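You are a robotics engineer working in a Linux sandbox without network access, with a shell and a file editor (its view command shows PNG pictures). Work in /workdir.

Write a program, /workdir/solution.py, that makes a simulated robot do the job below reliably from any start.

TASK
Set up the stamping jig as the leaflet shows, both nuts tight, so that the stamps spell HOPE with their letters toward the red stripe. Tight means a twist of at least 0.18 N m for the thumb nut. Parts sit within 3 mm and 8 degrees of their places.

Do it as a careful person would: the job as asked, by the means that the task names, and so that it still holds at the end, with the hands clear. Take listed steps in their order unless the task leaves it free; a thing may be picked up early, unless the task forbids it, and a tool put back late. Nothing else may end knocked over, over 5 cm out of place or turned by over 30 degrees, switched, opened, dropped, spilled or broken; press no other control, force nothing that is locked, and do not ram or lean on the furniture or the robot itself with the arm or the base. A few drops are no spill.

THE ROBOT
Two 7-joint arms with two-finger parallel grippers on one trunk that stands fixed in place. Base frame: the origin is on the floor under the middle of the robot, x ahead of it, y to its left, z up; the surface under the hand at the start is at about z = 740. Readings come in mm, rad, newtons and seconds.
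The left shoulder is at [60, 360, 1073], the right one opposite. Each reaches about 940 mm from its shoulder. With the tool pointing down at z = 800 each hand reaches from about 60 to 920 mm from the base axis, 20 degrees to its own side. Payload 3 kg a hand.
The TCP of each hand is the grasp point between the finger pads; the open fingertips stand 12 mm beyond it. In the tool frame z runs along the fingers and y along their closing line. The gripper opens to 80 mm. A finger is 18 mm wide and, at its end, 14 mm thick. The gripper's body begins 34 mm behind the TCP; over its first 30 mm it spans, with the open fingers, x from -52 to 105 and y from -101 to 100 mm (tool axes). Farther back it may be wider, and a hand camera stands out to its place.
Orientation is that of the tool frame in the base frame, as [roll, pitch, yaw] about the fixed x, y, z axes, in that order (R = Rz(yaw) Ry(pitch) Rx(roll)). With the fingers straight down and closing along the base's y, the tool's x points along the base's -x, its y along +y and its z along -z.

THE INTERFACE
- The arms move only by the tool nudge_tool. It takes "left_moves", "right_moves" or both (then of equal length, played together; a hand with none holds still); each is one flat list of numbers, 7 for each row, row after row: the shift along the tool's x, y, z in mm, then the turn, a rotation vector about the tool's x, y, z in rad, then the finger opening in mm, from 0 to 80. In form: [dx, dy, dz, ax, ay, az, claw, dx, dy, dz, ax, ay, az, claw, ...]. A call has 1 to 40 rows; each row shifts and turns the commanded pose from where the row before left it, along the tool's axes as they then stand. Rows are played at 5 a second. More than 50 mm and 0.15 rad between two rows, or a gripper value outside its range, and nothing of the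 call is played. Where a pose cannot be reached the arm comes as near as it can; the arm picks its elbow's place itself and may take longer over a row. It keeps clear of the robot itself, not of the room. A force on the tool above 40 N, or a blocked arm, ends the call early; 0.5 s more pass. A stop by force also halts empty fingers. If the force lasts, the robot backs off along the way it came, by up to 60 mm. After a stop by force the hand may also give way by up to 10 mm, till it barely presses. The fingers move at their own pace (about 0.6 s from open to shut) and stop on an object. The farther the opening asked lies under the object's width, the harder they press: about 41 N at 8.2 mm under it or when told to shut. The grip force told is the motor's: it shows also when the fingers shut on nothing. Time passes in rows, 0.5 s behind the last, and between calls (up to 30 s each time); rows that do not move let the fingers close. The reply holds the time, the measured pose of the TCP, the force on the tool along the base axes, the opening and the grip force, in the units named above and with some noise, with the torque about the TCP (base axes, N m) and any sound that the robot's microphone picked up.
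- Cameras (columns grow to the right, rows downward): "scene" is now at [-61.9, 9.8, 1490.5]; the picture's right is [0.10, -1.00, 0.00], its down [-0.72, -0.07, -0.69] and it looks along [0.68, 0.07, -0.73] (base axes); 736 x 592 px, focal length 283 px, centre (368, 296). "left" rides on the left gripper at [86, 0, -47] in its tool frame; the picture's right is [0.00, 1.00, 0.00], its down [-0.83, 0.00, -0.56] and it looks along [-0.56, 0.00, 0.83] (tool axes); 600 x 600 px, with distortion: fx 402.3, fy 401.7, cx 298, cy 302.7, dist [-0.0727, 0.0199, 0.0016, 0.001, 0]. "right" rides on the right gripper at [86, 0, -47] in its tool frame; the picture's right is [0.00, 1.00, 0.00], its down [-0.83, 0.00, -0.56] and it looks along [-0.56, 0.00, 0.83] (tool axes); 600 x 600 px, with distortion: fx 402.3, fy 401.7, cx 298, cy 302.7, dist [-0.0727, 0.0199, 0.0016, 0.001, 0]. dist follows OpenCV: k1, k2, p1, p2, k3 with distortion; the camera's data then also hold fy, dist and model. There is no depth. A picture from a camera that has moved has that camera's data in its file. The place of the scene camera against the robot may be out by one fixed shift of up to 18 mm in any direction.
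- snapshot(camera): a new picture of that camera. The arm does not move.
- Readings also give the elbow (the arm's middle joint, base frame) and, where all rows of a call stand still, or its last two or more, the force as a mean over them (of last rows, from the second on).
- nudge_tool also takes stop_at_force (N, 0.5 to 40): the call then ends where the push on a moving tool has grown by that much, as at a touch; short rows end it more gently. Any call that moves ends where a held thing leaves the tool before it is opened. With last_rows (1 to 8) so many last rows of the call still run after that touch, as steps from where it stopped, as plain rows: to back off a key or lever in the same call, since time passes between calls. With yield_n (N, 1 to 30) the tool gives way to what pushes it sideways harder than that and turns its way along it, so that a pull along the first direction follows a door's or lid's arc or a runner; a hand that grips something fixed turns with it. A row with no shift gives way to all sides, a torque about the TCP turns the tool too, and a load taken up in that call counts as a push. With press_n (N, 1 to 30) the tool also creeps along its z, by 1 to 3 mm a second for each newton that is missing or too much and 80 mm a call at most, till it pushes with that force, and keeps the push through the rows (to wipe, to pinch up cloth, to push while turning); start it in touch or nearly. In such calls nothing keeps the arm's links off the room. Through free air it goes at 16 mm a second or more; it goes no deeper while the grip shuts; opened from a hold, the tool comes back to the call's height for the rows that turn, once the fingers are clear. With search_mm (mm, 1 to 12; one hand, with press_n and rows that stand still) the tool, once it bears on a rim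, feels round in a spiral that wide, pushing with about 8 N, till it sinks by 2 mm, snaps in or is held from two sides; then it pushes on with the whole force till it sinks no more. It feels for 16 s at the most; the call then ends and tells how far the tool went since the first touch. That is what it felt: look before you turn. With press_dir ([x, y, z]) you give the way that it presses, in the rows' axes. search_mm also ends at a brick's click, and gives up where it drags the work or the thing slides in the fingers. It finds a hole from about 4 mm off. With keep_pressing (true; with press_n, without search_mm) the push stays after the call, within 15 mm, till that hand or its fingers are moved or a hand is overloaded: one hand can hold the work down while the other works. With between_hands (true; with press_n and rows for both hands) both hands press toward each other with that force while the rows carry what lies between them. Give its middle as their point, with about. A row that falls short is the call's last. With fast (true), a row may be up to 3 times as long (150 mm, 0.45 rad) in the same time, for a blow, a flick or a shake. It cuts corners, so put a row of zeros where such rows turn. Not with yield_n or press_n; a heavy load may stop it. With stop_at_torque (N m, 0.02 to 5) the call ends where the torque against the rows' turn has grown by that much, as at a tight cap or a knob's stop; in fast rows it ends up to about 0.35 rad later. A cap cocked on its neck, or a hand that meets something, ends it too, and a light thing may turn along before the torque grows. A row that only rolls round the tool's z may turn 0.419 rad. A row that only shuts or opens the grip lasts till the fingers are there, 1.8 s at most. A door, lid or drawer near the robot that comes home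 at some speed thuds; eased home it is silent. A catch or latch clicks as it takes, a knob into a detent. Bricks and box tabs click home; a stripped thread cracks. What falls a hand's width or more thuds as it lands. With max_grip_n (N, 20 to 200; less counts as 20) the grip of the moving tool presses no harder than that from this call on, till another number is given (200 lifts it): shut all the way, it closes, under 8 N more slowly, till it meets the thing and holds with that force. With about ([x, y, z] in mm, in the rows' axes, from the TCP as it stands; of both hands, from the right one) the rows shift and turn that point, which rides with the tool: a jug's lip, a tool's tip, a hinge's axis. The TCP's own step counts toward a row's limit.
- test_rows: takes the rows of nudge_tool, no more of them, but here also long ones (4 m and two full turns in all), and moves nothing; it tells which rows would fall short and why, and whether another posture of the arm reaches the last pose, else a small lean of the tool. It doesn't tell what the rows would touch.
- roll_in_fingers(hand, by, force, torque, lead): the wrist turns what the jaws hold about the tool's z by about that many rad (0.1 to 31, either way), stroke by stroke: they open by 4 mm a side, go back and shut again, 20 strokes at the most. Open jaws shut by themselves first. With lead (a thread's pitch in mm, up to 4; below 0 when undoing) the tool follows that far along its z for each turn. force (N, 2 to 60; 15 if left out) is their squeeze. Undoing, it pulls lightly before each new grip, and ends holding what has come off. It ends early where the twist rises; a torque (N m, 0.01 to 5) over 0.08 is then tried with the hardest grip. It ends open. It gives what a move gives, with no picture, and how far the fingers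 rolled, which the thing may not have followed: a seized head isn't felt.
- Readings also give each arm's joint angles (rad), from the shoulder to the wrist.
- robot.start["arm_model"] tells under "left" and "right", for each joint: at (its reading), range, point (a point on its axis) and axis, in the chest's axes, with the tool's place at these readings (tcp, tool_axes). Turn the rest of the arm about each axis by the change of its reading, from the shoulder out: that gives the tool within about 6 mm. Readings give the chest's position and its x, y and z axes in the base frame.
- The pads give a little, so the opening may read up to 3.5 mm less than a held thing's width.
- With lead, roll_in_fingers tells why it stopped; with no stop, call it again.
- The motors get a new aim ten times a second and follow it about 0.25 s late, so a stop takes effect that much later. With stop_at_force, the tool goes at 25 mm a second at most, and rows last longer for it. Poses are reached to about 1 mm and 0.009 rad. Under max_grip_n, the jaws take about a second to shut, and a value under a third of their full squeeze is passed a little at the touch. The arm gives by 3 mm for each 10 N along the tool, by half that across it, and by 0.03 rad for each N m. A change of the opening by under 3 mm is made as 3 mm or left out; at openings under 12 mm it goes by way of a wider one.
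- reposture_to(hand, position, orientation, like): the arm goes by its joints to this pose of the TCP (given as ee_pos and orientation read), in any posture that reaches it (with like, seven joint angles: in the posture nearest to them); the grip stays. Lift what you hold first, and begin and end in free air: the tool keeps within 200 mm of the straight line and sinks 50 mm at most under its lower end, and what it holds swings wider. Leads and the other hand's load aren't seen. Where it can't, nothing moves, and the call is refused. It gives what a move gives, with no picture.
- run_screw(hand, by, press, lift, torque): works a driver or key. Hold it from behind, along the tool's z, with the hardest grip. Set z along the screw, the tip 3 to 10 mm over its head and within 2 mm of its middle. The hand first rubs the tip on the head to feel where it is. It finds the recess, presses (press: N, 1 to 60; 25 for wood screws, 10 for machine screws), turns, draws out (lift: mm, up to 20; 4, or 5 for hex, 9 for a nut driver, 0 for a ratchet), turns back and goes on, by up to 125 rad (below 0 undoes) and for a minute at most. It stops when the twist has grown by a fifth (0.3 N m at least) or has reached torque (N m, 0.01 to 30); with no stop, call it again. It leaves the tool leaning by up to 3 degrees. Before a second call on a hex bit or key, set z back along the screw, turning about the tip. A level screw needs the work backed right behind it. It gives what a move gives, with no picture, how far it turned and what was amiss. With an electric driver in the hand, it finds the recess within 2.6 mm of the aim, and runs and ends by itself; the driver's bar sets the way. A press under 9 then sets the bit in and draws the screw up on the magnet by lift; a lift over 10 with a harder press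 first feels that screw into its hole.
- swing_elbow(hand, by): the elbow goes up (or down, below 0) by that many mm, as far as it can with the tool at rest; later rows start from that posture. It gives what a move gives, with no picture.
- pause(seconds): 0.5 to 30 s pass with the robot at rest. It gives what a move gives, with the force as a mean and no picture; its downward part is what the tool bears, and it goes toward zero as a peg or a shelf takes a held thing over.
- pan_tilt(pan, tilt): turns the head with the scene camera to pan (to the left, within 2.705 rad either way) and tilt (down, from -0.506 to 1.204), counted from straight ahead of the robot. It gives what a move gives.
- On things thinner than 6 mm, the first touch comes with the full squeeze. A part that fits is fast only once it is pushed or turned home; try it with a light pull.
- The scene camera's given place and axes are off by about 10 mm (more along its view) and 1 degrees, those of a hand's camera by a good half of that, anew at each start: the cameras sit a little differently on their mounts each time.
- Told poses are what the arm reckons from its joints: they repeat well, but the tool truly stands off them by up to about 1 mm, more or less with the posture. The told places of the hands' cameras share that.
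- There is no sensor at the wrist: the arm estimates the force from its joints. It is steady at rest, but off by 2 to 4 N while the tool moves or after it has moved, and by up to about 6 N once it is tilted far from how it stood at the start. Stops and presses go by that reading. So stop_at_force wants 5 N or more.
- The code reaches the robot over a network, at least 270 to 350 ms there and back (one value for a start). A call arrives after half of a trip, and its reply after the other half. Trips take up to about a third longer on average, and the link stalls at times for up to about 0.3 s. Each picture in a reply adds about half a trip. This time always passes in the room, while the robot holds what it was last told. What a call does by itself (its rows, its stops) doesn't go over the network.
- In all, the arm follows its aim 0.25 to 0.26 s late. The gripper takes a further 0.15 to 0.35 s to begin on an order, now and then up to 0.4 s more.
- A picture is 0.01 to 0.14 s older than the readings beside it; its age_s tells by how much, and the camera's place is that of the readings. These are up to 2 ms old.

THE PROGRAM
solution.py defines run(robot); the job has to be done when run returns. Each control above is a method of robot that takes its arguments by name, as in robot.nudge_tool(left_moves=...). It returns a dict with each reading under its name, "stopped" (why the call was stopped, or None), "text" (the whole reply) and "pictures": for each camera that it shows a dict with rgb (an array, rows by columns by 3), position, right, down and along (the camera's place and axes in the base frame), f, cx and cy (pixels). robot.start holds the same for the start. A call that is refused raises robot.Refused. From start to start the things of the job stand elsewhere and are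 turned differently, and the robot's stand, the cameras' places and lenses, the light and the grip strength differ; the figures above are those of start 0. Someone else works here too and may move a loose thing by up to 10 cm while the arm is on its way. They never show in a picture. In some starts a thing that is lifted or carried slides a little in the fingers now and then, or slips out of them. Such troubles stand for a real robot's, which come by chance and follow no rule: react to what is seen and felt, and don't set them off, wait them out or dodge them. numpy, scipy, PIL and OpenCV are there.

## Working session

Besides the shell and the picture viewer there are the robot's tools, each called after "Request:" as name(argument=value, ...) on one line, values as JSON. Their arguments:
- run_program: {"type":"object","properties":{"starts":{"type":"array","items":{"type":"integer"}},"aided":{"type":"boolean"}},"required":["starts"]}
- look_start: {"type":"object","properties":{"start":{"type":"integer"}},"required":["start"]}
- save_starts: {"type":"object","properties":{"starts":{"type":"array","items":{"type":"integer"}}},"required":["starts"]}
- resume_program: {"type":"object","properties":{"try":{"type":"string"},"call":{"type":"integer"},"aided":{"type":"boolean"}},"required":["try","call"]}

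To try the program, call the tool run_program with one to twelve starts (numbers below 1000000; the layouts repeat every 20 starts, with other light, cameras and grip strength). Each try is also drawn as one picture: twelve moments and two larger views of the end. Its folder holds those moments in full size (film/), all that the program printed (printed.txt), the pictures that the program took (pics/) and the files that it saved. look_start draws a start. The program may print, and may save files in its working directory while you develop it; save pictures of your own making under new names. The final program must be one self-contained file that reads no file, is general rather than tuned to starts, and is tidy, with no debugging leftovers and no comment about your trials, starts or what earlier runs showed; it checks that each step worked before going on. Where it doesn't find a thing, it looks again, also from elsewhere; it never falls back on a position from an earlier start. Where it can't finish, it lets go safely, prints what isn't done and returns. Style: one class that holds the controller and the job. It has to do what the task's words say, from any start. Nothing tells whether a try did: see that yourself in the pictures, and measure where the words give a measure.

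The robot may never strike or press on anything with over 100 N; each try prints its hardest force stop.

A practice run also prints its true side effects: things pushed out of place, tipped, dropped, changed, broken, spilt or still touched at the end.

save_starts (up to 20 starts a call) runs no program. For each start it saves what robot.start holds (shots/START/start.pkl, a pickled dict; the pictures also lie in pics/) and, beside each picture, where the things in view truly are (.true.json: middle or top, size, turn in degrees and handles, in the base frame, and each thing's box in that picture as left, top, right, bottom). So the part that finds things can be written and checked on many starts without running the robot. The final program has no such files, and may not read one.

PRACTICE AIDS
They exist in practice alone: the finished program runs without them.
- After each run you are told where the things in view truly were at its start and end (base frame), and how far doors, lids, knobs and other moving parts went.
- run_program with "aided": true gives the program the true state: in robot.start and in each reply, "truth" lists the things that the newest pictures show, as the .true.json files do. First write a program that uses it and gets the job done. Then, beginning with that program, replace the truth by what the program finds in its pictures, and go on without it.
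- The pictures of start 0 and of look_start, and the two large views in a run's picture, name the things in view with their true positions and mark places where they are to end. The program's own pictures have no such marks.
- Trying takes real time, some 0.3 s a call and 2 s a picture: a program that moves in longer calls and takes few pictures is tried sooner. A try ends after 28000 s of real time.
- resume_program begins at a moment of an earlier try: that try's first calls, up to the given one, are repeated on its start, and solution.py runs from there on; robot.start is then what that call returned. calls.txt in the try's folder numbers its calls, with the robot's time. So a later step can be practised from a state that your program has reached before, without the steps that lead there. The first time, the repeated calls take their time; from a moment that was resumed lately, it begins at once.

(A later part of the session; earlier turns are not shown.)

```bash
cd /workdir && ls && cat faults.txt mkfault.py && cat src/dev.py && cat /tmp/mc_nut-up.txt /tmp/mc_nut-rim.txt | tail -80
```

```text
__pycache__
base.py
build.sh
c1.npy
cal.pkl
data.py
e1.py
e1.txt
e2.py
e3.py
e4.py
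ed.py
exp.py
faults.txt
geo.py
keep
layouts.pkl
lg.sh
mc.py
mkfault.py
mklay.py
mock.py
mont.py
o.txt
pics
rp.py
runs
shots
sm.py
solution.py
src
start0
t1.py
t10.py
t11.py
t12.py
t13.py
t14.py
t15.py
t16.py
t17.py
t18.py
t19.py
t2.py
t20.py
t21.py
t22.py
t23.py
t24.py
t25.py
t26.py
t27.py
t28.py
t29.py
t3.py
t4.py
t5.py
t6.py
t7.py
t8.py
t9.py
v
x1.txt
x2.txt
def setup(job, robot, np, log, KINDS):
    R = np.random.default_rng(int(abs(np.array(robot.start["left_ee_pos"]).sum() * 1000 + robot.start["pictures"]["left"]["rgb"][:9, :9].sum())))
    todo = dict(stamp=3, nut=1, guide=int(R.random() < .5), plate=int(R.random() < .5)); armed = [False]; done = set()
    insert = job.insert
    def ins(seat, *a):
        p = job.held; key = p.letter or p.kind
        armed[0] = todo[p.kind] > 0 and key not in done and abs(seat[1, 3]) < 100 and (p.kind != "stamp" or R.random() < .85)
        if armed[0]: todo[p.kind] -= 1; done.add(key)
        return insert(seat, *a)
    job.insert = ins
    def hook(name, kw):
        if armed[0] and name == "nudge_tool" and job.held and job.held.hand + "_moves" in kw:
            key = job.held.hand + "_moves"; rows = np.reshape(kw[key], (-1, 7)); armed[0] = False
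            k = R.integers(0, len(rows) + 1); w = 2 * KINDS[job.held.kind].box[0][1] + 10
            rows = np.vstack([rows[:k + 2], np.zeros((7, 7))]); rows[:, 6] = 0; rows[k:k + 4, 6] = w
            kw[key] = [float(x) for x in rows[:40].ravel()]; log("DROP", job.held.kind, k)
            job.robot.r.nudge_tool(**kw); job.robot.n += 1; kw[key] = [0.0] * 21
    job.robot.hook = hook
setup(job, robot, np, log, KINDS)
import sys
s=''.join(open(f'/workdir/src/{n}.py').read() for n in ('p1_geom','p2_models','p3_job','dev'))
open('/workdir/solution.py','w').write(s.replace('FAULTS = None','FAULTS = '+repr(open(sys.argv[1]).read())))


# ================================================================ development wrapper
import pickle, time, traceback, os
np.set_printoptions(suppress=True, precision=2, linewidth=200)
LOG = open("log.txt", "w", buffering=1)
def log(*a): print(*a, file=LOG)
def brief(x):
    if isinstance(x, np.ndarray) and x.shape == (4, 4): return f"<{place(x).round(1)} yaw{np.degrees(heading(x)):.1f} lean{np.degrees(lean(x)):.1f}>"
    if hasattr(x, "kind"): return f"{x.kind}{x.letter or ''}{brief(x.pose)}"
    if hasattr(x, "merit"): return f"plan[{x.hand[0]} {brief(x.grasp)} o{x.opening:.0f} m{x.merit:.1f}]"
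    if isinstance(x, SimpleNamespace): return f"view{getattr(x, 'n', '')}"
    if isinstance(x, (list, tuple)): return "(" + ",".join(brief(v) for v in x[:8]) + ")"
    if isinstance(x, (float, np.floating)): return f"{x:.2f}"
    if isinstance(x, np.ndarray) and x.size > 8: return "arr"
    if isinstance(x, dict) or callable(x): return "."
    return str(x).replace("\n", "")
class Tap:
    def __init__(s, robot, n=0):
        s.r = robot; s.n = n; s.start = robot.start; s.Refused = robot.Refused; s.t = 0; s.truth = []; s.hook = None
    def __getattr__(s, name):
        def call(**kw):
            if s.hook: s.hook(name, kw)
            out = getattr(s.r, name)(**kw); s.n += 1; s.t = out.get("time_s", s.t)
            if name == "snapshot": s.pic = out["pictures"]; s.truth = out.get("truth", [])
            else:
                h = kw.get("hand") or ("left" if "left_moves" in kw else "right")
                ex = {k: v for k, v in out.items() if not k.startswith(("left_", "right_", "chest", "head", "left j", "right j", "stopped in")) and k not in ("stopped", "text", "time_s", "truth", "pictures")}
                o = {k: v for k, v in kw.items() if "moves" not in k}
                log(f"        #{s.n} t{s.t} {name[:5]} {h[0]} rows{len(kw.get(h + '_moves', [])) // 7} {o or ''} p{out[h + '_ee_pos']} F{out[h + '_force']} T{out[h + '_wrist_torque']} w{out[h + '_width']}/{out[h + '_finger_force']} q7 {out[h + '_joint angles'][6]}", (out["stopped"] or "")[:70], ex or "", "OUTOFREACH" * ("out of reach" in out["text"]))
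            return out
        return call
DEPTH = [0]
def traced(name, fn):
    def wrapper(self, *a, **k):
        ind = " " * DEPTH[0]; log(f"{ind}> {name}{brief(a) if name != 'attempt' else ''} #{self.robot.n}"); DEPTH[0] += 1; t0 = time.process_time(); FOUND[0] = 0
        if name in SAVE: pickle.dump({k: v for k, v in vars(self).items() if k != "robot"}, open(f"state{self.robot.n}_{name}.pkl", "wb"))
        try: out = fn(self, *a, **k)
        except RuntimeError as e: log(f"{ind}! {name}: {e}"); raise
        finally: DEPTH[0] -= 1
        extra = ""
        if name == "check_grip": extra = f"grip {place(self.held.grip)} pitch {np.degrees(np.arctan2(self.held.grip[0, 2], -self.held.grip[2, 2])):.1f} roll {np.degrees(self.held.grip[1, 2]):.1f} found {self.held.found:.2f} at {brief(inverse(self.jig) @ a[0].tool @ self.held.grip)} " + truth_of(self, self.held.kind, a[0].tool @ self.held.grip)
        if name in ("measure", "tighten"): extra = f"{a[0].found:.2f} " + brief(a[0]) + truth_of(self, a[0].kind, self.pose_of(a[0]))
        if name in ("follow_jig", "calibrate", "find_board"): extra = brief(self.jig) + f" found {FOUND[0]:.2f}"
        if name in ("find_loose", "read_stamps", "find_stamp"): extra = " ".join(brief(p) + f"{p.found:.2f}" for p in self.parts if not p.seated and (p.kind == "stamp") == (name != "find_loose"))
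        log(f"{ind}< {name} {brief(out) if out is not None else ''} {extra} cpu{time.process_time() - t0:.1f}")
        return out
    return wrapper
def truth_of(self, kind, pose):
    mid = apply(pose, (0, 0, KINDS[kind].box[2][0] / 2)); ts = [t for t in self.robot.truth if kind in t["name"].split()]
    if not ts: return ""
    t = min(ts, key=lambda t: length(mid - t["centre"]))
    return f" ERR{(mid - t['centre']).round(1)} tilt{t['tilt']} yaw{t['yaw']}"
SAVE = ("attempt", "insert", "pick", "tighten", "check_grip", "measure", "follow_jig", "find_loose")
TRACE = SAVE + ("lower_to", "settle", "find_board", "calibrate", "need", "read_stamps", "find_label", "find_stamp", "confirm", "choose_grasp", "release", "put_back", "move", "move_aside", "drag", "plan_drag", "prepare", "mount_bar", "mount_nut", "mount_stamp", "inspect")
for _n in TRACE: setattr(StampingJob, _n, traced(_n, getattr(StampingJob, _n)))
FOUND = [0]
_fit, _letter = fit, read_letter
def fit(*a):
    out = _fit(*a); FOUND[0] = max(FOUND[0], out[1]); return out
def read_letter(view, stamp, word):
    out = _letter(view, stamp, word); log("letter", out, np.array([letter_match(view, stamp, l) for l in word])); return out
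_look = StampingJob.look
def look(self, hand):
    view = _look(self, hand); view.n = self.robot.n
    pic = dict(self.robot.pic[hand]); pic["rgb"] = cv2.imencode(".png", pic["rgb"])[1]
    pickle.dump(dict(pic=pic, hand=hand, truth=self.robot.truth, reading={k: v for k, v in self.reading.items() if k != "pictures"}), open(f"view{view.n}.pkl", "wb"))
    return view
StampingJob.look = look
RESUME = None
FAULTS = None
def run(robot):
    try:
        if RESUME is None:
            job = StampingJob(Tap(robot))
            if FAULTS: exec(FAULTS, {**globals(), "job": job, "robot": robot})
            job.run()
        else:
            job = StampingJob.__new__(StampingJob); vars(job).update(pickle.load(open(RESUME[0], "rb")))
            job.robot = Tap(robot, int(RESUME[0].split("state")[1].split("_")[0]))
            exec(RESUME[1], {**globals(), "job": job, "robot": robot})
    except Exception as e:
        log(traceback.format_exc()); print("EXC", repr(e))
FAIL 1 lay11 k0 (127,-227) yaw162 cpu13 !!the nut cannot be reached mount_nut>work_on !!no nut is in sight mount_nut>need RuntimeError('no nut is in sight')
ok   0 lay17 k0 (-54,-272) yaw-174 cpu36 nl(yaw147,lean53,o35,m8.8) aside[ -51. -230.]96 nr(yaw12,lean36,o35,m10.2) aside[ -50. -230.]23 nr(yaw90,lean0,o40,m11.5)
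ok   2 lay17 k0 (-110,-169) yaw57 cpu40 nr(yaw-161,lean46,o40,m8.9) aside[ -50. -230.]103 nr(yaw123,lean10,o40,m9.8) aside[ -50. -230.]46 nr(yaw90,lean0,o40,m11.5)
ok   3 lay16 k0 (-62,63) yaw30 cpu40 nl(yaw-166,lean52,o40,m9.0) aside[-50. 191.]97 nr(yaw77,lean25,o38,m10.0) aside[-50. 190.]39 nl(yaw-90,lean0,o40,m11.5)
ok   4 lay15 k0 (11,140) yaw-151 cpu39 nl(yaw11,lean40,o40,m8.8) aside[ 14. 190.]109 nl(yaw11,lean47,o40,m10.4) aside[ 15. 190.]14 nl(yaw-90,lean0,o40,m11.5)
ok   0 lay17 k0 (-54,-272) yaw-174 cpu8 nr(yaw-84,lean8,o40,m10.6) aside[ -50. -230.]42 nr(yaw90,lean0,o40,m11.5)
FAIL 1 lay11 k0 (127,-227) yaw162 cpu16 !!the nut cannot be reached mount_nut>work_on !!no nut is in sight mount_nut>need RuntimeError('no nut is in sight')
ok   2 lay17 k0 (-110,-169) yaw57 cpu11 nr(yaw147,lean20,o40,m11.0) aside[ -50. -190.]21 nr(yaw90,lean0,o40,m11.5)
ok   4 lay15 k0 (11,140) yaw-151 cpu16 nr(yaw119,lean8,o40,m10.5) aside[-50. 190.]58 nl(yaw-90,lean0,o40,m11.5)
ok   5 lay14 k0 (89,-63) yaw-77 cpu11 nr(yaw13,lean11,o40,m10.4) aside[ -50. -230.]51 nr(yaw90,lean0,o40,m11.5)
ok   3 lay16 k0 (-62,63) yaw30 cpu36 dragr[-54.  83.] nr(yaw120,lean1,o40,m10.5) aside[-50. 190.]49 nl(yaw-90,lean0,o40,m11.5)
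ok   7 lay19 k0 (113,51) yaw-99 cpu7 nr(yaw-9,lean4,o40,m10.6) aside[-50. 190.]44 nr(yaw90,lean0,o40,m11.5)
ok   6 lay11 k0 (-34,-128) yaw-45 cpu32 nr(yaw45,lean29,o40,m11.1) aside[ -50. -190.]12 nl(yaw-90,lean0,o40,m11.5)
ok   9 lay10 k0 (-49,-25) yaw100 cpu6 nr(yaw-170,lean1,o40,m10.5) aside[ -50. -120.]51 nr(yaw90,lean0,o40,m11.5)
ok   10 lay16 k0 (-70,75) yaw-126 cpu12 nr(yaw-36,lean13,o40,m10.7) aside[-50. 190.]33 nl(yaw-90,lean0,o40,m11.5)
ok   11 lay3 k0 (-52,-229) yaw104 cpu8 nr(yaw-166,lean9,o40,m10.5) aside[ -50. -230.]50 nr(yaw90,lean0,o40,m11.5)
ok   8 lay15 k0 (137,-150) yaw104 cpu46 dragr[ 100. -135.] nr(yaw14,lean20,o40,m10.9) aside[  15. -190.]39 nr(yaw175,lean0,o40,m11.4)
ok   13 lay18 k0 (102,67) yaw-86 cpu16 nr(yaw-176,lean28,o40,m10.8) aside[-50. 190.]34 nl(yaw-90,lean0,o40,m11.5)
ok   14 lay3 k0 (45,-49) yaw94 cpu19 dragr[ 60. -13.] nr(yaw-176,lean9,o40,m10.7) aside[ -50. -120.]33 nr(yaw90,lean0,o40,m11.5)
ok   12 lay13 k0 (126,-207) yaw-115 cpu41 nr(yaw155,lean8,o40,m8.2) aside[  15. -230.]68 nr(yaw176,lean0,o40,m11.4)
ok   16 lay12 k0 (-11,-249) yaw-55 cpu10 nr(yaw35,lean29,o40,m11.1) aside[ -50. -230.]12 nl(yaw-90,lean0,o40,m11.5)
ok   17 lay15 k0 (-68,-120) yaw-26 cpu13 nr(yaw64,lean29,o40,m11.1) aside[ -50. -230.]12 nr(yaw90,lean0,o40,m11.5)
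ok   15 lay18 k0 (26,-226) yaw79 cpu28 nr(yaw169,lean18,o40,m10.3) aside[  14. -230.]58 nr(yaw176,lean0,o40,m11.4)
ok   18 lay18 k0 (132,-42) yaw52 cpu60 dragr[132. -20.] dragr[132.   2.] dragr[132.  23.] dragr[132.  45.] nl(yaw142,lean47,o40,m4.8) aside[-21. 190.]87 nr(yaw149,lean19,o37,m10.1) aside[-50. 190.]58 nl(yaw-90,lean0,o40,m11.5)
ok   20 lay18 k0 (-3,-236) yaw8 cpu14 nr(yaw-82,lean57,o40,m7.2) aside[ -50. -230.]2 nr(yaw90,lean0,o40,m11.5)
ok   21 lay8 k0 (42,142) yaw-28 cpu12 nl(yaw62,lean4,o40,m10.5) aside[-20. 190.]45 nl(yaw-90,lean0,o40,m11.5)
ok   22 lay16 k0 (-72,-251) yaw55 cpu10 nr(yaw145,lean29,o40,m11.1) aside[ -50. -230.]12 nr(yaw90,lean0,o40,m11.5)
FAIL 19 lay13 k0 (120,-169) yaw-158 cpu116 dragr[ 135. -206.] dragr[ 135. -184.] dragr[ 135. -206.] dragr[ 135. -184.] dragr[ 135. -206.] dragr[ 135. -184.] dragr[ 135. -206.] dragr[ 135. -184.] dragr[ 135. -206.]
ok   23 lay0 k0 (48,86) yaw-107 cpu31 nl(yaw-17,lean14,o32,m3.1) aside[ 15. 190.]52 nl(yaw-90,lean0,o40,m11.5)
ok   24 lay10 k0 (-102,37) yaw115 cpu15 nr(yaw-155,lean10,o40,m10.5) aside[-50. 190.]45 nl(yaw-90,lean0,o40,m11.5)
ok   25 lay12 k0 (-125,-195) yaw-48 cpu7 nr(yaw42,lean25,o40,m11.0) aside[ -50. -230.]16 nl(yaw-90,lean0,o40,m11.5)
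ok   27 lay0 k0 (-42,-237) yaw-64 cpu9 nr(yaw26,lean29,o40,m11.1) aside[ -50. -230.]12 nr(yaw90,lean0,o40,m11.5)
ok   26 lay17 k0 (-63,-260) yaw77 cpu11 nr(yaw167,lean20,o40,m10.9) aside[ -50. -230.]23 nr(yaw90,lean0,o40,m11.5)
ok   29 lay18 k0 (-91,-281) yaw-38 cpu6 nr(yaw52,lean25,o40,m11.0) aside[ -50. -230.]16 nr(yaw90,lean0,o40,m11.5)
ok   28 lay14 k0 (109,47) yaw-168 cpu15 nl(yaw-78,lean13,o40,m10.7) aside[ 15. 190.]30 nl(yaw-90,lean0,o40,m11.5)
```

```bash
cd /workdir && wc src/* && cat src/final.py && cat build.sh && cat src/p3_job.py | head -520
```

```text
   83   651  5678 src/dev.py
    4     3    47 src/final.py
  151   758  7484 src/motion0.py
  339  2029 15272 src/p1_geom.py
  296  2171 16374 src/p2_models.py
  846  5294 46588 src/p3_job.py
 1719 10906 91443 total


def run(robot):
    StampingJob(robot).run()
cd /workdir/src; cat p1_geom.py p2_models.py p3_job.py ${1:-dev.py} > ../solution.py; python -m py_compile ../solution.py


# ---------------------------------------------------------------- the robot and the job

WORD = "HOPE"
TABLE_HEIGHT = 740.0
SNUG, TIGHT = 0.3, 0.45  # N m; well over the twist that counts as tight, as the wrist's reading is rough
HOVER = 45.0
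STILL = [0.0] * 6
RIGHT_FIRST, LEFT_FIRST = ("right", "left"), ("left", "right")
PROBES = [(0, 0), (0, 0), (1, 0), (-1, 0), (0, 1), (0, -1), (2, 0), (-2, 0), (0, 2), (0, -2)]
MOST_STEPS, MOST_SETBACKS = 80, 20


class StampingJob:
    """A step that does not work out raises RuntimeError; the job then looks again and takes it up anew."""

    def __init__(self, robot):
        start = robot.start
        self.robot, self.tool = robot, {}
        self.take(start)
        self.shoulder = {hand: np.add(start["chest position"], start["arm_model"][hand]["point"][0]) for hand in SIDE}
        self.camera = {hand: inverse(self.tool[hand]) @ read_picture(start["pictures"][hand]).eye for hand in SIDE}
        self.opening = dict.fromkeys(SIDE, 80.0)
        self.camera_offset, self.colours, self.parts = {}, {}, []
        self.board = self.jig = self.leaflet = self.held = self.taken_at = None
        self.prepared = self.inspected = False

    # ------------------------------------------------------------ what is known

    def base_of(self, part):
        return self.jig if part.seated else self.board

    def pose_of(self, part):
        return self.tool[part.hand] @ part.grip if part is self.held else self.base_of(part) @ part.pose

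    def placed(self, seat):
        return (self.jig if on_jig(seat) else self.board) @ seat

    def solid_of(self, part):
        return solid(self.pose_of(part), KINDS[part.kind].box)

    def seated(self, kind):
        return [part for part in self.parts if part.kind == kind and part.seated]

    def loose(self, kind):
        return sorted((part for part in self.parts if part.kind == kind and not part.seated), key=lambda part: -part.found)

    def forget(self, *parts):
        """What is forgotten will be looked for."""
        self.parts = [other for other in self.parts if all(other is not part for part in parts)]

    def lose(self, part, why):
        self.forget(part)
        if part is self.held:
            self.held = None
        raise RuntimeError(f"the {part.kind} {why}")

    def obstacles(self, without=None):
        if self.board is None:
            return [solid(shift(650, 0, TABLE_HEIGHT - TABLE_Z), FLOORS[0])]
        feet = [self.board @ shift(160, y, TABLE_Z) for y in (-200, 200)] if self.leaflet is None else [self.leaflet]
        return ([solid(self.board, box) for box in FLOORS + BOARD_FITTINGS] + [solid(self.jig, box) for box in JIG_BODY]
                + [solid(foot @ LEAFLET_SLOPE, LEAFLET) for foot in feet]
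                + [self.solid_of(part) for part in self.parts if part is not without and part is not self.held])

    # ------------------------------------------------------------ moving

    def take(self, reading):
        self.reading = reading
        for hand in SIDE:
            axes = Rotation.from_euler("xyz", reading[hand + "_orientation"])
            self.tool[hand] = shift(*reading[hand + "_ee_pos"]) @ turn(*axes.as_rotvec())
        return reading

    def play(self, hand, rows, **options):
        """Plays rows; tells whether they ran to their end."""
        for first in range(0, len(rows), 40):
            moves = [float(value) for row in rows[first:first + 40] for value in (*row, self.opening[hand])]
            reply = self.take(self.robot.nudge_tool(**{hand + "_moves": moves}, **options))
            if self.held and reply[self.held.hand + "_width"] < 5:
                self.lose(self.held, "slipped out of the fingers")
            if reply["stopped"] or "out of reach" in reply["text"]:
                return False
        return True

    def azimuth(self, hand, tool):
        out = apply(tool, (0, 0, -WRIST)) - self.shoulder[hand]
        return np.arctan2(out[1], out[0])

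    def drawn_in(self, hand, tool, by):
        """A pose, shifted level toward the shoulder."""
        return shift(*apply(turn(z=self.azimuth(hand, tool)), (-by, 0, 0))) @ tool

    def wrist_angle(self, hand, tool):
        """About what the last joint reads at a pose, counted from the middle of its range."""
        return wrap(SIDE[hand] * (heading(tool) - self.azimuth(hand, tool)) + WRIST_MIDDLE)

    def spare_reach(self, hand, tool):
        out = (apply(tool, (0, 0, -WRIST)) - self.shoulder[hand]) @ tool[:3, :3]
        return min(FOREARM_REACH - np.hypot(out[2], np.hypot(out[0], out[1]) - WRIST_OFFSET),
                   60 * (2.7 - abs(self.wrist_angle(hand, tool))))

    @staticmethod
    def clearance(tool, opening, obstacles, load=()):
        """The least gap round the fingers and a load; a gap round the hand's body counts for less."""
        body = least_gap(tool, HAND, obstacles)
        return min(least_gap(tool, [*fingers(opening), *load], obstacles), max(body - 5, body / 3.5))

    def track(self, hand, goals, step=45.0):
        """Poses a row apart from the tool through goals, turning the way that the wrist allows."""
        poses = [self.tool[hand]]
        yaw = self.azimuth(hand, poses[0]) + SIDE[hand] * self.reading[hand + "_joint angles"][6]
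        yaw += wrap(heading(poses[0]) - yaw)
        for goal in goals:
            start = poses[-1]
            end_yaw = self.azimuth(hand, goal) + SIDE[hand] * (self.wrist_angle(hand, goal) - WRIST_MIDDLE)
            upright = turn(z=-yaw) @ shift(*-place(start)) @ start
            tipping = twist(inverse(upright) @ turn(z=-end_yaw) @ goal)
            way = place(goal) - place(start)
            count = int(1 + max(length(way) / step, (length(tipping) + abs(end_yaw - yaw)) / 0.148))
            poses += [shift(*place(start) + share * way) @ turn(z=yaw + share * (end_yaw - yaw)) @ upright
                      @ turn(*share * tipping) for share in np.linspace(0, 1, count + 1)[1:]] + [goal]
            yaw = end_yaw
        return poses

    def follow(self, hand, poses, **options):
        steps = [inverse(one) @ other for one, other in zip(poses, poses[1:])]
        return self.play(hand, [[*place(step), *twist(step)] for step in steps], **options)

    def rise(self, hand, by, step=20.0, **options):
        """Moves straight up, or down."""
        heights = np.linspace(0, by, int(abs(by) / step) + 2)
        return self.follow(hand, [shift(z=z) @ self.tool[hand] for z in heights], **options)

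    def lower_to(self, hand, z, step=2.0):
        """Feels its way down to a height; tells how far above it the tool was stopped."""
        for _ in range(4):
            before = self.tool[hand][2, 3]
            if self.rise(hand, z - before, step, stop_at_force=6) or before - self.tool[hand][2, 3] < 1.5:
                break
            if self.tool[hand][2, 3] - z < 3.5:
                break
        return self.tool[hand][2, 3] - z

    def settle(self, hand, goal, within, keys=((0, 0, 0),)):
        """Brings key points, given in the tool's frame, sideways to where a goal puts them."""
        self.follow(hand, self.track(hand, [goal], 15.0))
        for _ in range(8):
            miss = apply(goal, keys) - apply(self.tool[hand], keys)
            error = inverse(self.tool[hand]) @ goal
            if length(miss[:, :2], axis=1).max() < within and length(twist(error)) < 0.012:
                break
            self.play(hand, [[*0.7 * np.clip(place(error), -20, 20), *0.7 * np.clip(twist(error), -0.1, 0.1)], STILL])

    def grip(self, hand, opening):
        self.opening[hand] = opening
        self.play(hand, [STILL] * 3)
        return self.reading[hand + "_width"]

    def cross(self, hand, goal, opening=None):
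        """Goes to a pose over everything that is in the way."""
        ends, obstacles = (self.tool[hand], goal), self.obstacles()
        load = [solid(self.held.grip, KINDS[self.held.kind].box)] if self.held and self.held.hand == hand else []

        def gap(pose):
            return self.clearance(pose, self.reading[hand + "_width"], obstacles, load)

        def wanted(pose):
            return min(15, *[least + length(place(pose) - place(end)) / 5 for end, least in zip(ends, at_ends)])

        at_ends, routes = [gap(end) - 1 for end in ends], []
        for up, back in sorted(product((0, 20, 40, 70, 100, 140), (0, 40, 90, 180)), key=sum):
            over = [shift(z=max(ends[0][2, 3], goal[2, 3]) + up - end[2, 3]) @ self.drawn_in(hand, end, back) for end in ends]
            stops = [stop for stop, end in zip(over, ends) if length(place(stop) - place(end)) > 3] + [goal]
            poses = self.track(hand, stops, 15.0)
            if min(self.spare_reach(hand, pose) for pose in poses) > min(3, self.spare_reach(hand, ends[0]) - 1):
                gaps = np.array([gap(pose) for pose in poses])
                if gaps.min() > min(0, *at_ends):
                    routes.append((min(gaps - [wanted(pose) for pose in poses]), stops))
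                    if routes[-1][0] >= 0:
                        break
        if not routes:
            raise RuntimeError(f"no free way for the {hand} hand")
        if not self.follow(hand, self.track(hand, max(routes, key=lambda route: route[0])[1])):
            raise RuntimeError(f"the {hand} hand was stopped on its way")
        if opening is not None and opening != self.opening[hand]:
            self.grip(hand, opening)

    def park(self, hand):
        parked = shift(*self.shoulder[hand] + (360, 40 * SIDE[hand], -40)) @ hand_axes(0)
        if length(place(self.tool[hand]) - place(parked)) > 30:
            self.cross(hand, parked, 80.0)

    def travel(self, hand, goal, opening=None):
        self.park("left" if hand == "right" else "right")
        self.cross(hand, goal, opening)

    # ------------------------------------------------------------ looking

    def look(self, hand):
        view = read_picture(self.robot.snapshot(camera=hand)["pictures"][hand])
        view.tool = self.tool[hand] = view.eye @ inverse(self.camera[hand])
        view.eye = view.eye @ self.camera_offset.get(hand, np.eye(4))
        return covered(view, fingers(self.reading[hand + "_width"], view.tool), 6 if hand in self.camera_offset else 25)

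    def look_at(self, hand, target, yaw, tilt, distance):
        """Looks at a point of the board's frame, from as near to the pose asked as reach and obstacles allow."""
        axes, obstacles = turn(z=heading(self.board)) @ hand_axes(yaw, tilt), self.obstacles()
        target = shift(*apply(self.board, target))
        tool = target @ shift(*-apply(axes @ self.camera[hand], (0, 0, distance))) @ axes
        for _ in range(80):
            wrist = self.wrist_angle(hand, tool)
            if abs(wrist) > 2.4:
                tool = target @ turn(z=-0.1 * SIDE[hand] * np.sign(wrist)) @ inverse(target) @ tool
            elif self.spare_reach(hand, tool) < 15:
                tool = self.drawn_in(hand, tool, 5)
            elif self.clearance(tool, 80, obstacles) < 20:
                tool = shift(-2, 0, 5) @ tool
            else:
                self.travel(hand, tool, 80.0)
                return self.look(hand)
        raise RuntimeError(f"no place to look from with the {hand} hand")

    def screened(self, view, subject=None):
        """A copy of a view in which the parts hide what lies behind them: the board, or else a given part."""
        def beyond(points):
            local, outline = apply(inverse(self.pose_of(subject)), points), edges_of(subject)[:, 0]
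            return np.hstack([local < outline.min(0) + 1, local > outline.max(0) - 1]).all(0)

        def behind(part):
            return (beyond(apply(self.pose_of(part), corners(KINDS[part.kind].box))) & ~beyond([place(view.eye)])).any()

        return covered(view, [self.solid_of(part) for part in self.parts
                              if subject is None or part is not subject and not behind(part)], 4)

    def masked(self, views, kinds):
        """Copies of views without the leaflet, which has pictures of all the things, and without some kinds of parts."""
        sheet = [] if self.leaflet is None else [solid(self.leaflet @ LEAFLET_SLOPE, [*LEAFLET[:2], (-1, 0)])]
        return [covered(view, sheet + [self.solid_of(part) for part in self.parts if part.kind in kinds], 3) for view in views]

    def find_board(self):
        """Finds the board roughly, with the head's camera or else from above with the hands'."""
        def views():
            yield read_picture(self.robot.start["pictures"]["scene"])
            for pan in (0.0, 0.4, -0.4):
                for hand in SIDE:
                    self.park(hand)
                self.take(self.robot.pan_tilt(pan=pan, tilt=0.8))
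                yield read_picture(self.robot.snapshot(camera="scene")["pictures"]["scene"])
            for hand in SIDE:
                self.travel(hand, shift(520, 120 * SIDE[hand], TABLE_HEIGHT + 320) @ hand_axes(0, 0.15), 80.0)
                yield self.look(hand)

        for view in views():
            self.board = self.jig = guess_painted(view, BOARD_PAINT, shift(650, 0, TABLE_HEIGHT - TABLE_Z), (280, 380, 0.7), 7000)
            if self.board is not None:
                nearer = self.look_at("right", (-20, 0, 15), 0, 0, 260)
                self.board = self.jig = guess_painted(nearer, BOARD_PAINT, self.board, (120, 120, 0.3), 2000)
            if self.board is not None:
                return
        raise RuntimeError("the jig is not in sight")

    def calibrate(self, hand):
        """Learns how a hand's camera sits on its mount, from several views of the bare jig."""
        views = [self.look_at(hand, (-20, 0, 15), SIDE[hand] * yaw, tilt, distance) for yaw, tilt, distance in [
            (0, 0, 260), (0.8, -0.2, 180), (0, 0.3, 160), (-0.8, -0.35, 190), (-2.2, -0.1, 190), (-1.57, 0.25, 170)]]
        board = guess_painted(views[0], BOARD_PAINT, self.board, (120, 120, 0.3), 2000)
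        offset, board, found = hand_eye(views, self.board if board is None else board)
        self.board = self.jig = board if found > 0.3 else None
        if found < 0.6:
            raise RuntimeError(f"the {hand} camera's pictures of the jig do not agree")
        self.camera_offset[hand] = offset

    def follow_jig(self, view):
        """Measures the jig anew, if enough of it is in view, since it stands loose on the board."""
        def guesses():
            yield self.jig
            yield aligned(marks, view, self.jig, (6, 6, 0.05))
            yield guess_painted(view, JIG_PAINT, self.jig, (110, 110, 0.3), 2000)

        top = (self.seated("guide") or self.seated("plate") or [None])[0]
        marks = [STRIPE, ANVIL if top is None else carried(top.pose, edges_of(top))]
        marks = np.vstack(marks if self.seated("guide") else [*marks, LABEL])
        view, best = self.screened(view, top), 0.0
        if in_view(view, apply(self.jig, marks[:, 0])).mean() < 0.15:
            return
        for guess in guesses():
            if guess is not None:
                pose, found = refine(marks, [view], guess, (2, 2, 0.5, 1e-5, 1e-5, 0.02), (10, 6, 4, 3, 2, 2))
                if found > best + 0.15:
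                    jig, best = pose, found
            if best > 0.75:
                break
        if best < 0.45:
            raise RuntimeError("the jig is not seen well enough")
        self.jig = shift(z=self.board[2, 3] - jig[2, 3]) @ jig

    def survey(self, hand, wide=False):
        """Pictures of a hand's half of the board and of the table round it."""
        side = SIDE[hand]
        looks = [((50, 180, 0), -QUARTER, 0.3, 280), ((20, 190, 0), 0, 0.15, 300)]
        if wide:
            looks += [((-90, 100, 0), 0, 0.3, 280), ((0, 320, 0), 0, 0.2, 300), ((110, 120, 0), -2.2, 0.2, 240),
                      ((100, 200, 0), -0.7, 0.1, 220), ((70, 0, 0), -QUARTER, 0.3, 240), ((20, -120, 0), -0.6, 0.1, 280)]
        views = [self.look_at(hand, (30, 0, 0), 0, 0.15, 300)]
        self.follow_jig(views[0])
        return views + [self.look_at(hand, (x, side * y, z), side * yaw, tilt, distance)
                        for (x, y, z), yaw, tilt, distance in looks]

    def look_round(self, point):
        """Close pictures, from three sides, of a point of the board's frame."""
        hand = "right" if point[1] < 100 else "left"
        return [self.look_at(hand, point, SIDE[hand] * yaw, 0.3, 190) for yaw in (0.7, -0.4, -1.5)]

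    def note(self, kind, views, guesses, spread, reaches=(6, 4, 3, 2, 2), letter=None):
        """Notes a loose part where the best of some guesses fits; tells whether one did."""
        fits = [refine(edges_of(new_part(kind, guess)), views, guess, spread, reaches) for guess in guesses]
        pose, found = max(fits, key=lambda fitted: fitted[1])
        pose = inverse(self.board) @ pose
        if found > 0.65 and -12 < pose[2, 3] < 100:
            self.parts.append(new_part(kind, levelled(kind, pose), found, letter))
            return True

    def known(self, view, point, kinds):
        """Whether the line of sight to a point meets the top of a known part of some kinds."""
        return any(depth_outside(KINDS[part.kind].box, apply(inverse(pose), at_height(view, point, pose[2, 3]))) < 3
                   for part in self.parts if part.kind in kinds for pose in [self.pose_of(part)])

    def find_bars(self, views, holes):
        """Finds the plate and the guide by their pairs of round holes."""
        kinds = [kind for kind in ("guide", "plate") if not self.seated(kind)]
        for view, spots in zip(views, holes):
            for (one, _), (other, _) in combinations(spots, 2):
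                if 105 < length(one - other) < 170 and not self.known(view, one, kinds) and not self.known(view, other, kinds):
                    near = showing(views, (one + other) / 2)
                    for kind in kinds:
                        pose = guess_bar(kind, view, near, one, other)
                        if pose is not None and self.note(kind, near, [pose], (3, 3, 3, 0.05, 0.1, 0.05)):
                            break
        if kinds and not self.loose(kinds[-1]):
            self.note(kinds[-1], showing(views, place(self.jig)), [self.jig @ SEATS[kinds[-1]]], (2, 2, 1, 0.01, 0.01, 0.02))
        self.forget(*self.loose("plate")[1:], *self.loose("guide")[1:])

    def find_nuts(self, views, holes):
        """Finds the nuts by their holes, or by their colour if they stand on their rim."""
        kinds, fitting = ["nut"] + ["plate", "guide"] * (not self.seated("guide")), ((2, 2, 3, 0.2, 0.2, 1e-3), (3, 2, 2))
        for (view, spots), height in product(zip(views, holes), (14, 50)):
            for hole, colour in spots:
                hole = at_height(view, hole, self.board[2, 3] + height)
                if (warmth(colour) > 0.3 and colour[1] > 0.55 * colour[0] and not self.known(view, hole, kinds)
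                        and (height < 20 or length(hole - place(self.jig)) < 120)):
                    self.note("nut", showing(views, hole), guess_nuts(view, showing(views, hole), hole), *fitting)
        for _ in range(self.lacking("nut")):
            rest = self.masked(views, kinds)
            any(self.note("nut", showing(rest, spot), guess_toppled_nuts(showing(rest, spot), spot), *fitting)
                for spot in coloured_spots(rest, self.board, BRASS)[:3])
        self.forget(*self.loose("nut")[len(STUDS) - len(self.seated("nut")):])

    def find_loose(self, views):
        """Finds the plate, the guide and the nuts that are not yet on the jig."""
        self.forget(*self.loose("plate"), *self.loose("guide"), *self.loose("nut"))
        views = [covered(view, [solid(self.board, RACK_HOLES)], 3) for view in self.masked(views, ["stamp"])]
        holes = [dark_holes(view, self.board @ shift(z=14)) for view in views]
        self.find_bars(views, holes)
        self.find_nuts(views, holes)

    def search(self, views):
        """Finds the loose parts; a nut that does not lie flat on the board is looked at from nearer."""
        self.find_loose(views)
        odd = [place(nut.pose) for nut in self.loose("nut") if nut.pose[2, 2] < 0.999 or abs(nut.pose[2, 3] - 14) > 2]
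        if odd:
            self.find_loose([view for point in odd for view in self.look_round(point)] + views)

    def lacking(self, kind):
        return (len(STUDS) if kind == "nut" else 1) - len(self.seated(kind) + self.loose(kind))

    def need(self, kind):
        """The loose parts of a kind; looks for those that are not known."""
        for wide in (False, True):
            if self.lacking(kind):
                self.search([view for hand in SIDE for view in self.survey(hand, wide)])
        if not self.loose(kind):
            raise RuntimeError(f"no {kind} is in sight")
        return self.loose(kind)

    def read_stamps(self):
        """Finds the stamps in the rack, reads their letters and notes their colours."""
        self.parts = stamps = [new_part("stamp", seat) for seat in RACK_SEATS]
        for yaw, distance in [(0, 170), (0.3, 150), (-0.3, 190)]:
            view = self.look_at("right", (65, np.mean(RACK_SLOTS), 55), yaw, -0.25, distance)
            letters = [self.measure(stamp, view) and read_letter(view, self.pose_of(stamp), WORD) for stamp in stamps]
            if set(letters) == set(WORD):
                for stamp, letter in zip(stamps, letters):
                    stamp.letter, self.colours[letter] = letter, head_colour(view, self.pose_of(stamp))
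                return
        raise RuntimeError("the stamps in the rack cannot be read")

    def find_label(self, stamp):
        """Looks round an upright stamp and makes the face with the label its front; tells whether it is there."""
        head = apply(inverse(self.board) @ self.pose_of(stamp), (0, 0, -14))
        views = [self.look_at("right", head, yaw, -0.15, 170) for yaw in (-0.7, 0.7)]
        there = all([self.measure(stamp, view) for view in views])
        stamp.pose = stamp.pose @ label_turn([self.screened(view, stamp) for view in views], self.pose_of(stamp), self.colours[stamp.letter])
        return there

    def find_standing_stamp(self, letter, spot):
        """Looks whether a stamp stands in the slot or socket under a spot of its colour."""
        for seat in RACK_SEATS + SOCKET_SEATS:
            if length(apply(self.placed(seat), (0, 0, -14)) - spot) < 13:
                stamp = new_part("stamp", inverse(self.board) @ self.placed(seat), letter=letter)
                self.parts.append(stamp)
                if self.find_label(stamp):
                    if seat is SOCKET_SEATS[WORD.index(letter)] and abs(heading(stamp.pose)) < 0.5:
                        stamp.pose, stamp.seated = seat, True
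                    return True
                self.forget(stamp)

    def find_lying_stamp(self, letter, spot):
        """Looks whether a stamp lies near a spot of its colour."""
        views = self.masked(self.look_round(apply(inverse(self.board), spot)), ["stamp", "nut"])
        return any(self.note("stamp", views, guess_stamps(views, head, self.colours[letter]), (2, 2, 2, 0.04, 0.04, 0.15), letter=letter)
                   for head in coloured_spots(views, self.board, self.colours[letter])[:2])

    def find_stamp(self, letter):
        """Finds a stamp that has left its place, by the colour of its head."""
        for hands, wide in [(["right"], False), (RIGHT_FIRST, True)]:
            views = self.masked([view for hand in hands for view in self.survey(hand, wide)], ["stamp", "nut"])
            for spot in coloured_spots(views, self.board, self.colours[letter])[:3]:
                if self.find_standing_stamp(letter, spot) or self.find_lying_stamp(letter, spot):
                    return
        raise RuntimeError(f"the stamp {letter} is not in sight")

    def measure(self, part, view):
        """Measures a part anew near where it was; tells whether it may be taken to be there."""
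        middle, view = shift(*place(self.pose_of(part))), self.screened(view, part)
        edges = carried(inverse(middle) @ self.pose_of(part), edges_of(part))
        if in_view(view, apply(middle, edges[:, 0])).mean() < 0.3:
            return True
        level = lean(part.pose) < 0.01
        reach, spin = (2, 0.02) if part.kind == "stamp" and level else (6, 1e-3 if part.kind == "nut" else 0.06)
        start, tip = aligned(edges, view, middle, (reach, reach, spin)), 0.01 if level else 0.03
        moved, part.found = refine(edges, [view], start, (2, 2, 0.3, tip, tip, spin), (4, 3, 2, 2))
        if part.found > KINDS[part.kind].sure:
            part.pose = levelled(part.kind, inverse(self.base_of(part)) @ moved @ inverse(middle) @ self.pose_of(part))
        return part.found > KINDS[part.kind].sure

    def confirm(self, part, view):
        """Checks that a part is in the seat that it was given; returns its pose as measured."""
        seat = part.pose
        if not self.measure(part, view) or length(place(part.pose) - place(seat)) > 5:
            self.lose(part, "has not stayed in its seat")
        measured, part.pose = self.pose_of(part), seat
        return measured

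    def check_grip(self, view):
        """Measures how the held part sits in the fingers; it may have slid along them or turned between them."""
        part = self.held
        edges = CLOSE_EDGES.get(part.kind, KINDS[part.kind].edges)
        view = SimpleNamespace(**{**vars(view), "open": view.frame}) if part.kind == "nut" else self.screened(view, part)

        def slid(x, z, pitch, roll):
            return shift(x, 0, z + PAD) @ turn(roll, pitch) @ shift(z=-PAD) @ part.grip

        def fitted(start, spread, reaches, doubt):
            values, found = fit(edges, [view], lambda values: [inverse(view.eye) @ nudged(view.tool, values) @ start],
                                np.array(spread), reaches)
            grip = nudged(np.eye(4), values) @ start
            return found - doubt * (1 + length(place(grip) - place(part.grip)) / 15), found, grip

        choices = [fitted(part.grip, (1.5, 0.4, 0.02, 0.003, 0.001, 0.003), (6, 4, 3, 2), 0)]
        searches = [(reach, pitch, 0.01) for pitch in (0.001, 0.3) for reach in (5, 15)] + [(4, 0.3, 0.55)] * (part.kind == "nut")
        for reach, pitch, roll in searches:
            if max(choice[0] for choice in choices) < 0.75:
                moved, _ = climb(lambda trials: edge_merit(edges, [view], [view.tool @ slid(*trial) for trial in trials], 3),
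                                 (reach, reach, pitch, roll), 1200)
                choices.append(fitted(slid(*moved), (3, 0.6, 3, roll / 4, pitch / 6, 0.003), (10, 6, 4, 3, 2), 0.09 + pitch / 4))
        _, part.found, part.grip = max(choices, key=lambda choice: choice[0])
        if part.found < 0.3:
            raise RuntimeError(f"the {part.kind} is not seen well in the fingers")

    # ------------------------------------------------------------ handling

    def plan_grasp(self, part, hand, way, seat):
        """The best grasp of one way, as the tool's pose in the part's frame; its merit is above 0 if it can be done.

        With a seat, the grasp must also serve for setting the part there.
        """
        obstacles, width = self.obstacles(part), 2 * KINDS[part.kind].box[0][1]
        ends = [self.pose_of(part)] + ([] if seat is None else [self.placed(seat)])
        ranges = dict({name: way[name] for name in GRASP_COSTS if name in way}, play=(6, 14, 14))

        def plan(trial):
            chosen = {name: np.interp(share, (-1, 0, 1), span) for share, (name, span) in zip(trial, ranges.items())}
            cost = sum(GRASP_COSTS[name] * abs(value - ranges[name][1]) for name, value in chosen.items())
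            yaw, tilt, roll, spin, along, height, aside, play = (chosen.get(name, 0.0) for name in GRASP_COSTS)
            axes = hand_axes(way.get("facing", -SIDE[hand]) * QUARTER + yaw, tilt, roll) @ turn(z=spin)
            grasp = shift(0, along, height) @ axes @ shift(aside, 0, -PAD)
            spare = min(self.spare_reach(hand, shift(z=z) @ end @ grasp) for end in ends for z in (0, HOVER))
            gap = self.clearance(ends[0] @ grasp, width + play, obstacles) if spare > 0 else spare - 20
            if gap > 0:
                gap = min(gap, *[self.clearance(shift(z=z) @ ends[0] @ grasp, width + play, obstacles) for z in (20, HOVER)],
                          *[self.clearance(end @ grasp, width + 10, obstacles) for end in ends[1:]])
            margin = min(gap - 0.5, (spare - 5) / 5, 1.5)
            return SimpleNamespace(hand=hand, seat=seat, grasp=grasp, opening=width + play,
                                   merit=5 * margin + (4 - min(cost, 8) / 2) * (margin > 0))

        best = plan(np.zeros(len(ranges)))
        if best.merit < 11:
            trials, rounds = (1500, 8) if "yaw" in way else (400, 5) if "spin" in way else (120, 3)
            best = plan(climb(lambda tried: np.array([plan(t).merit for t in tried]), np.ones(len(ranges)), trials, rounds)[0])
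        return best

    def choose_grasp(self, part, hands, ways, seats=(None,)):
        """The first grasp that can be done with ease, else the best that can be done at all, else None."""
        plans = []
        for hand, way, seat in product(hands, ways, seats):
            plans.append(self.plan_grasp(part, hand, way, seat))
            if plans[-1].merit > 9:
                break
```

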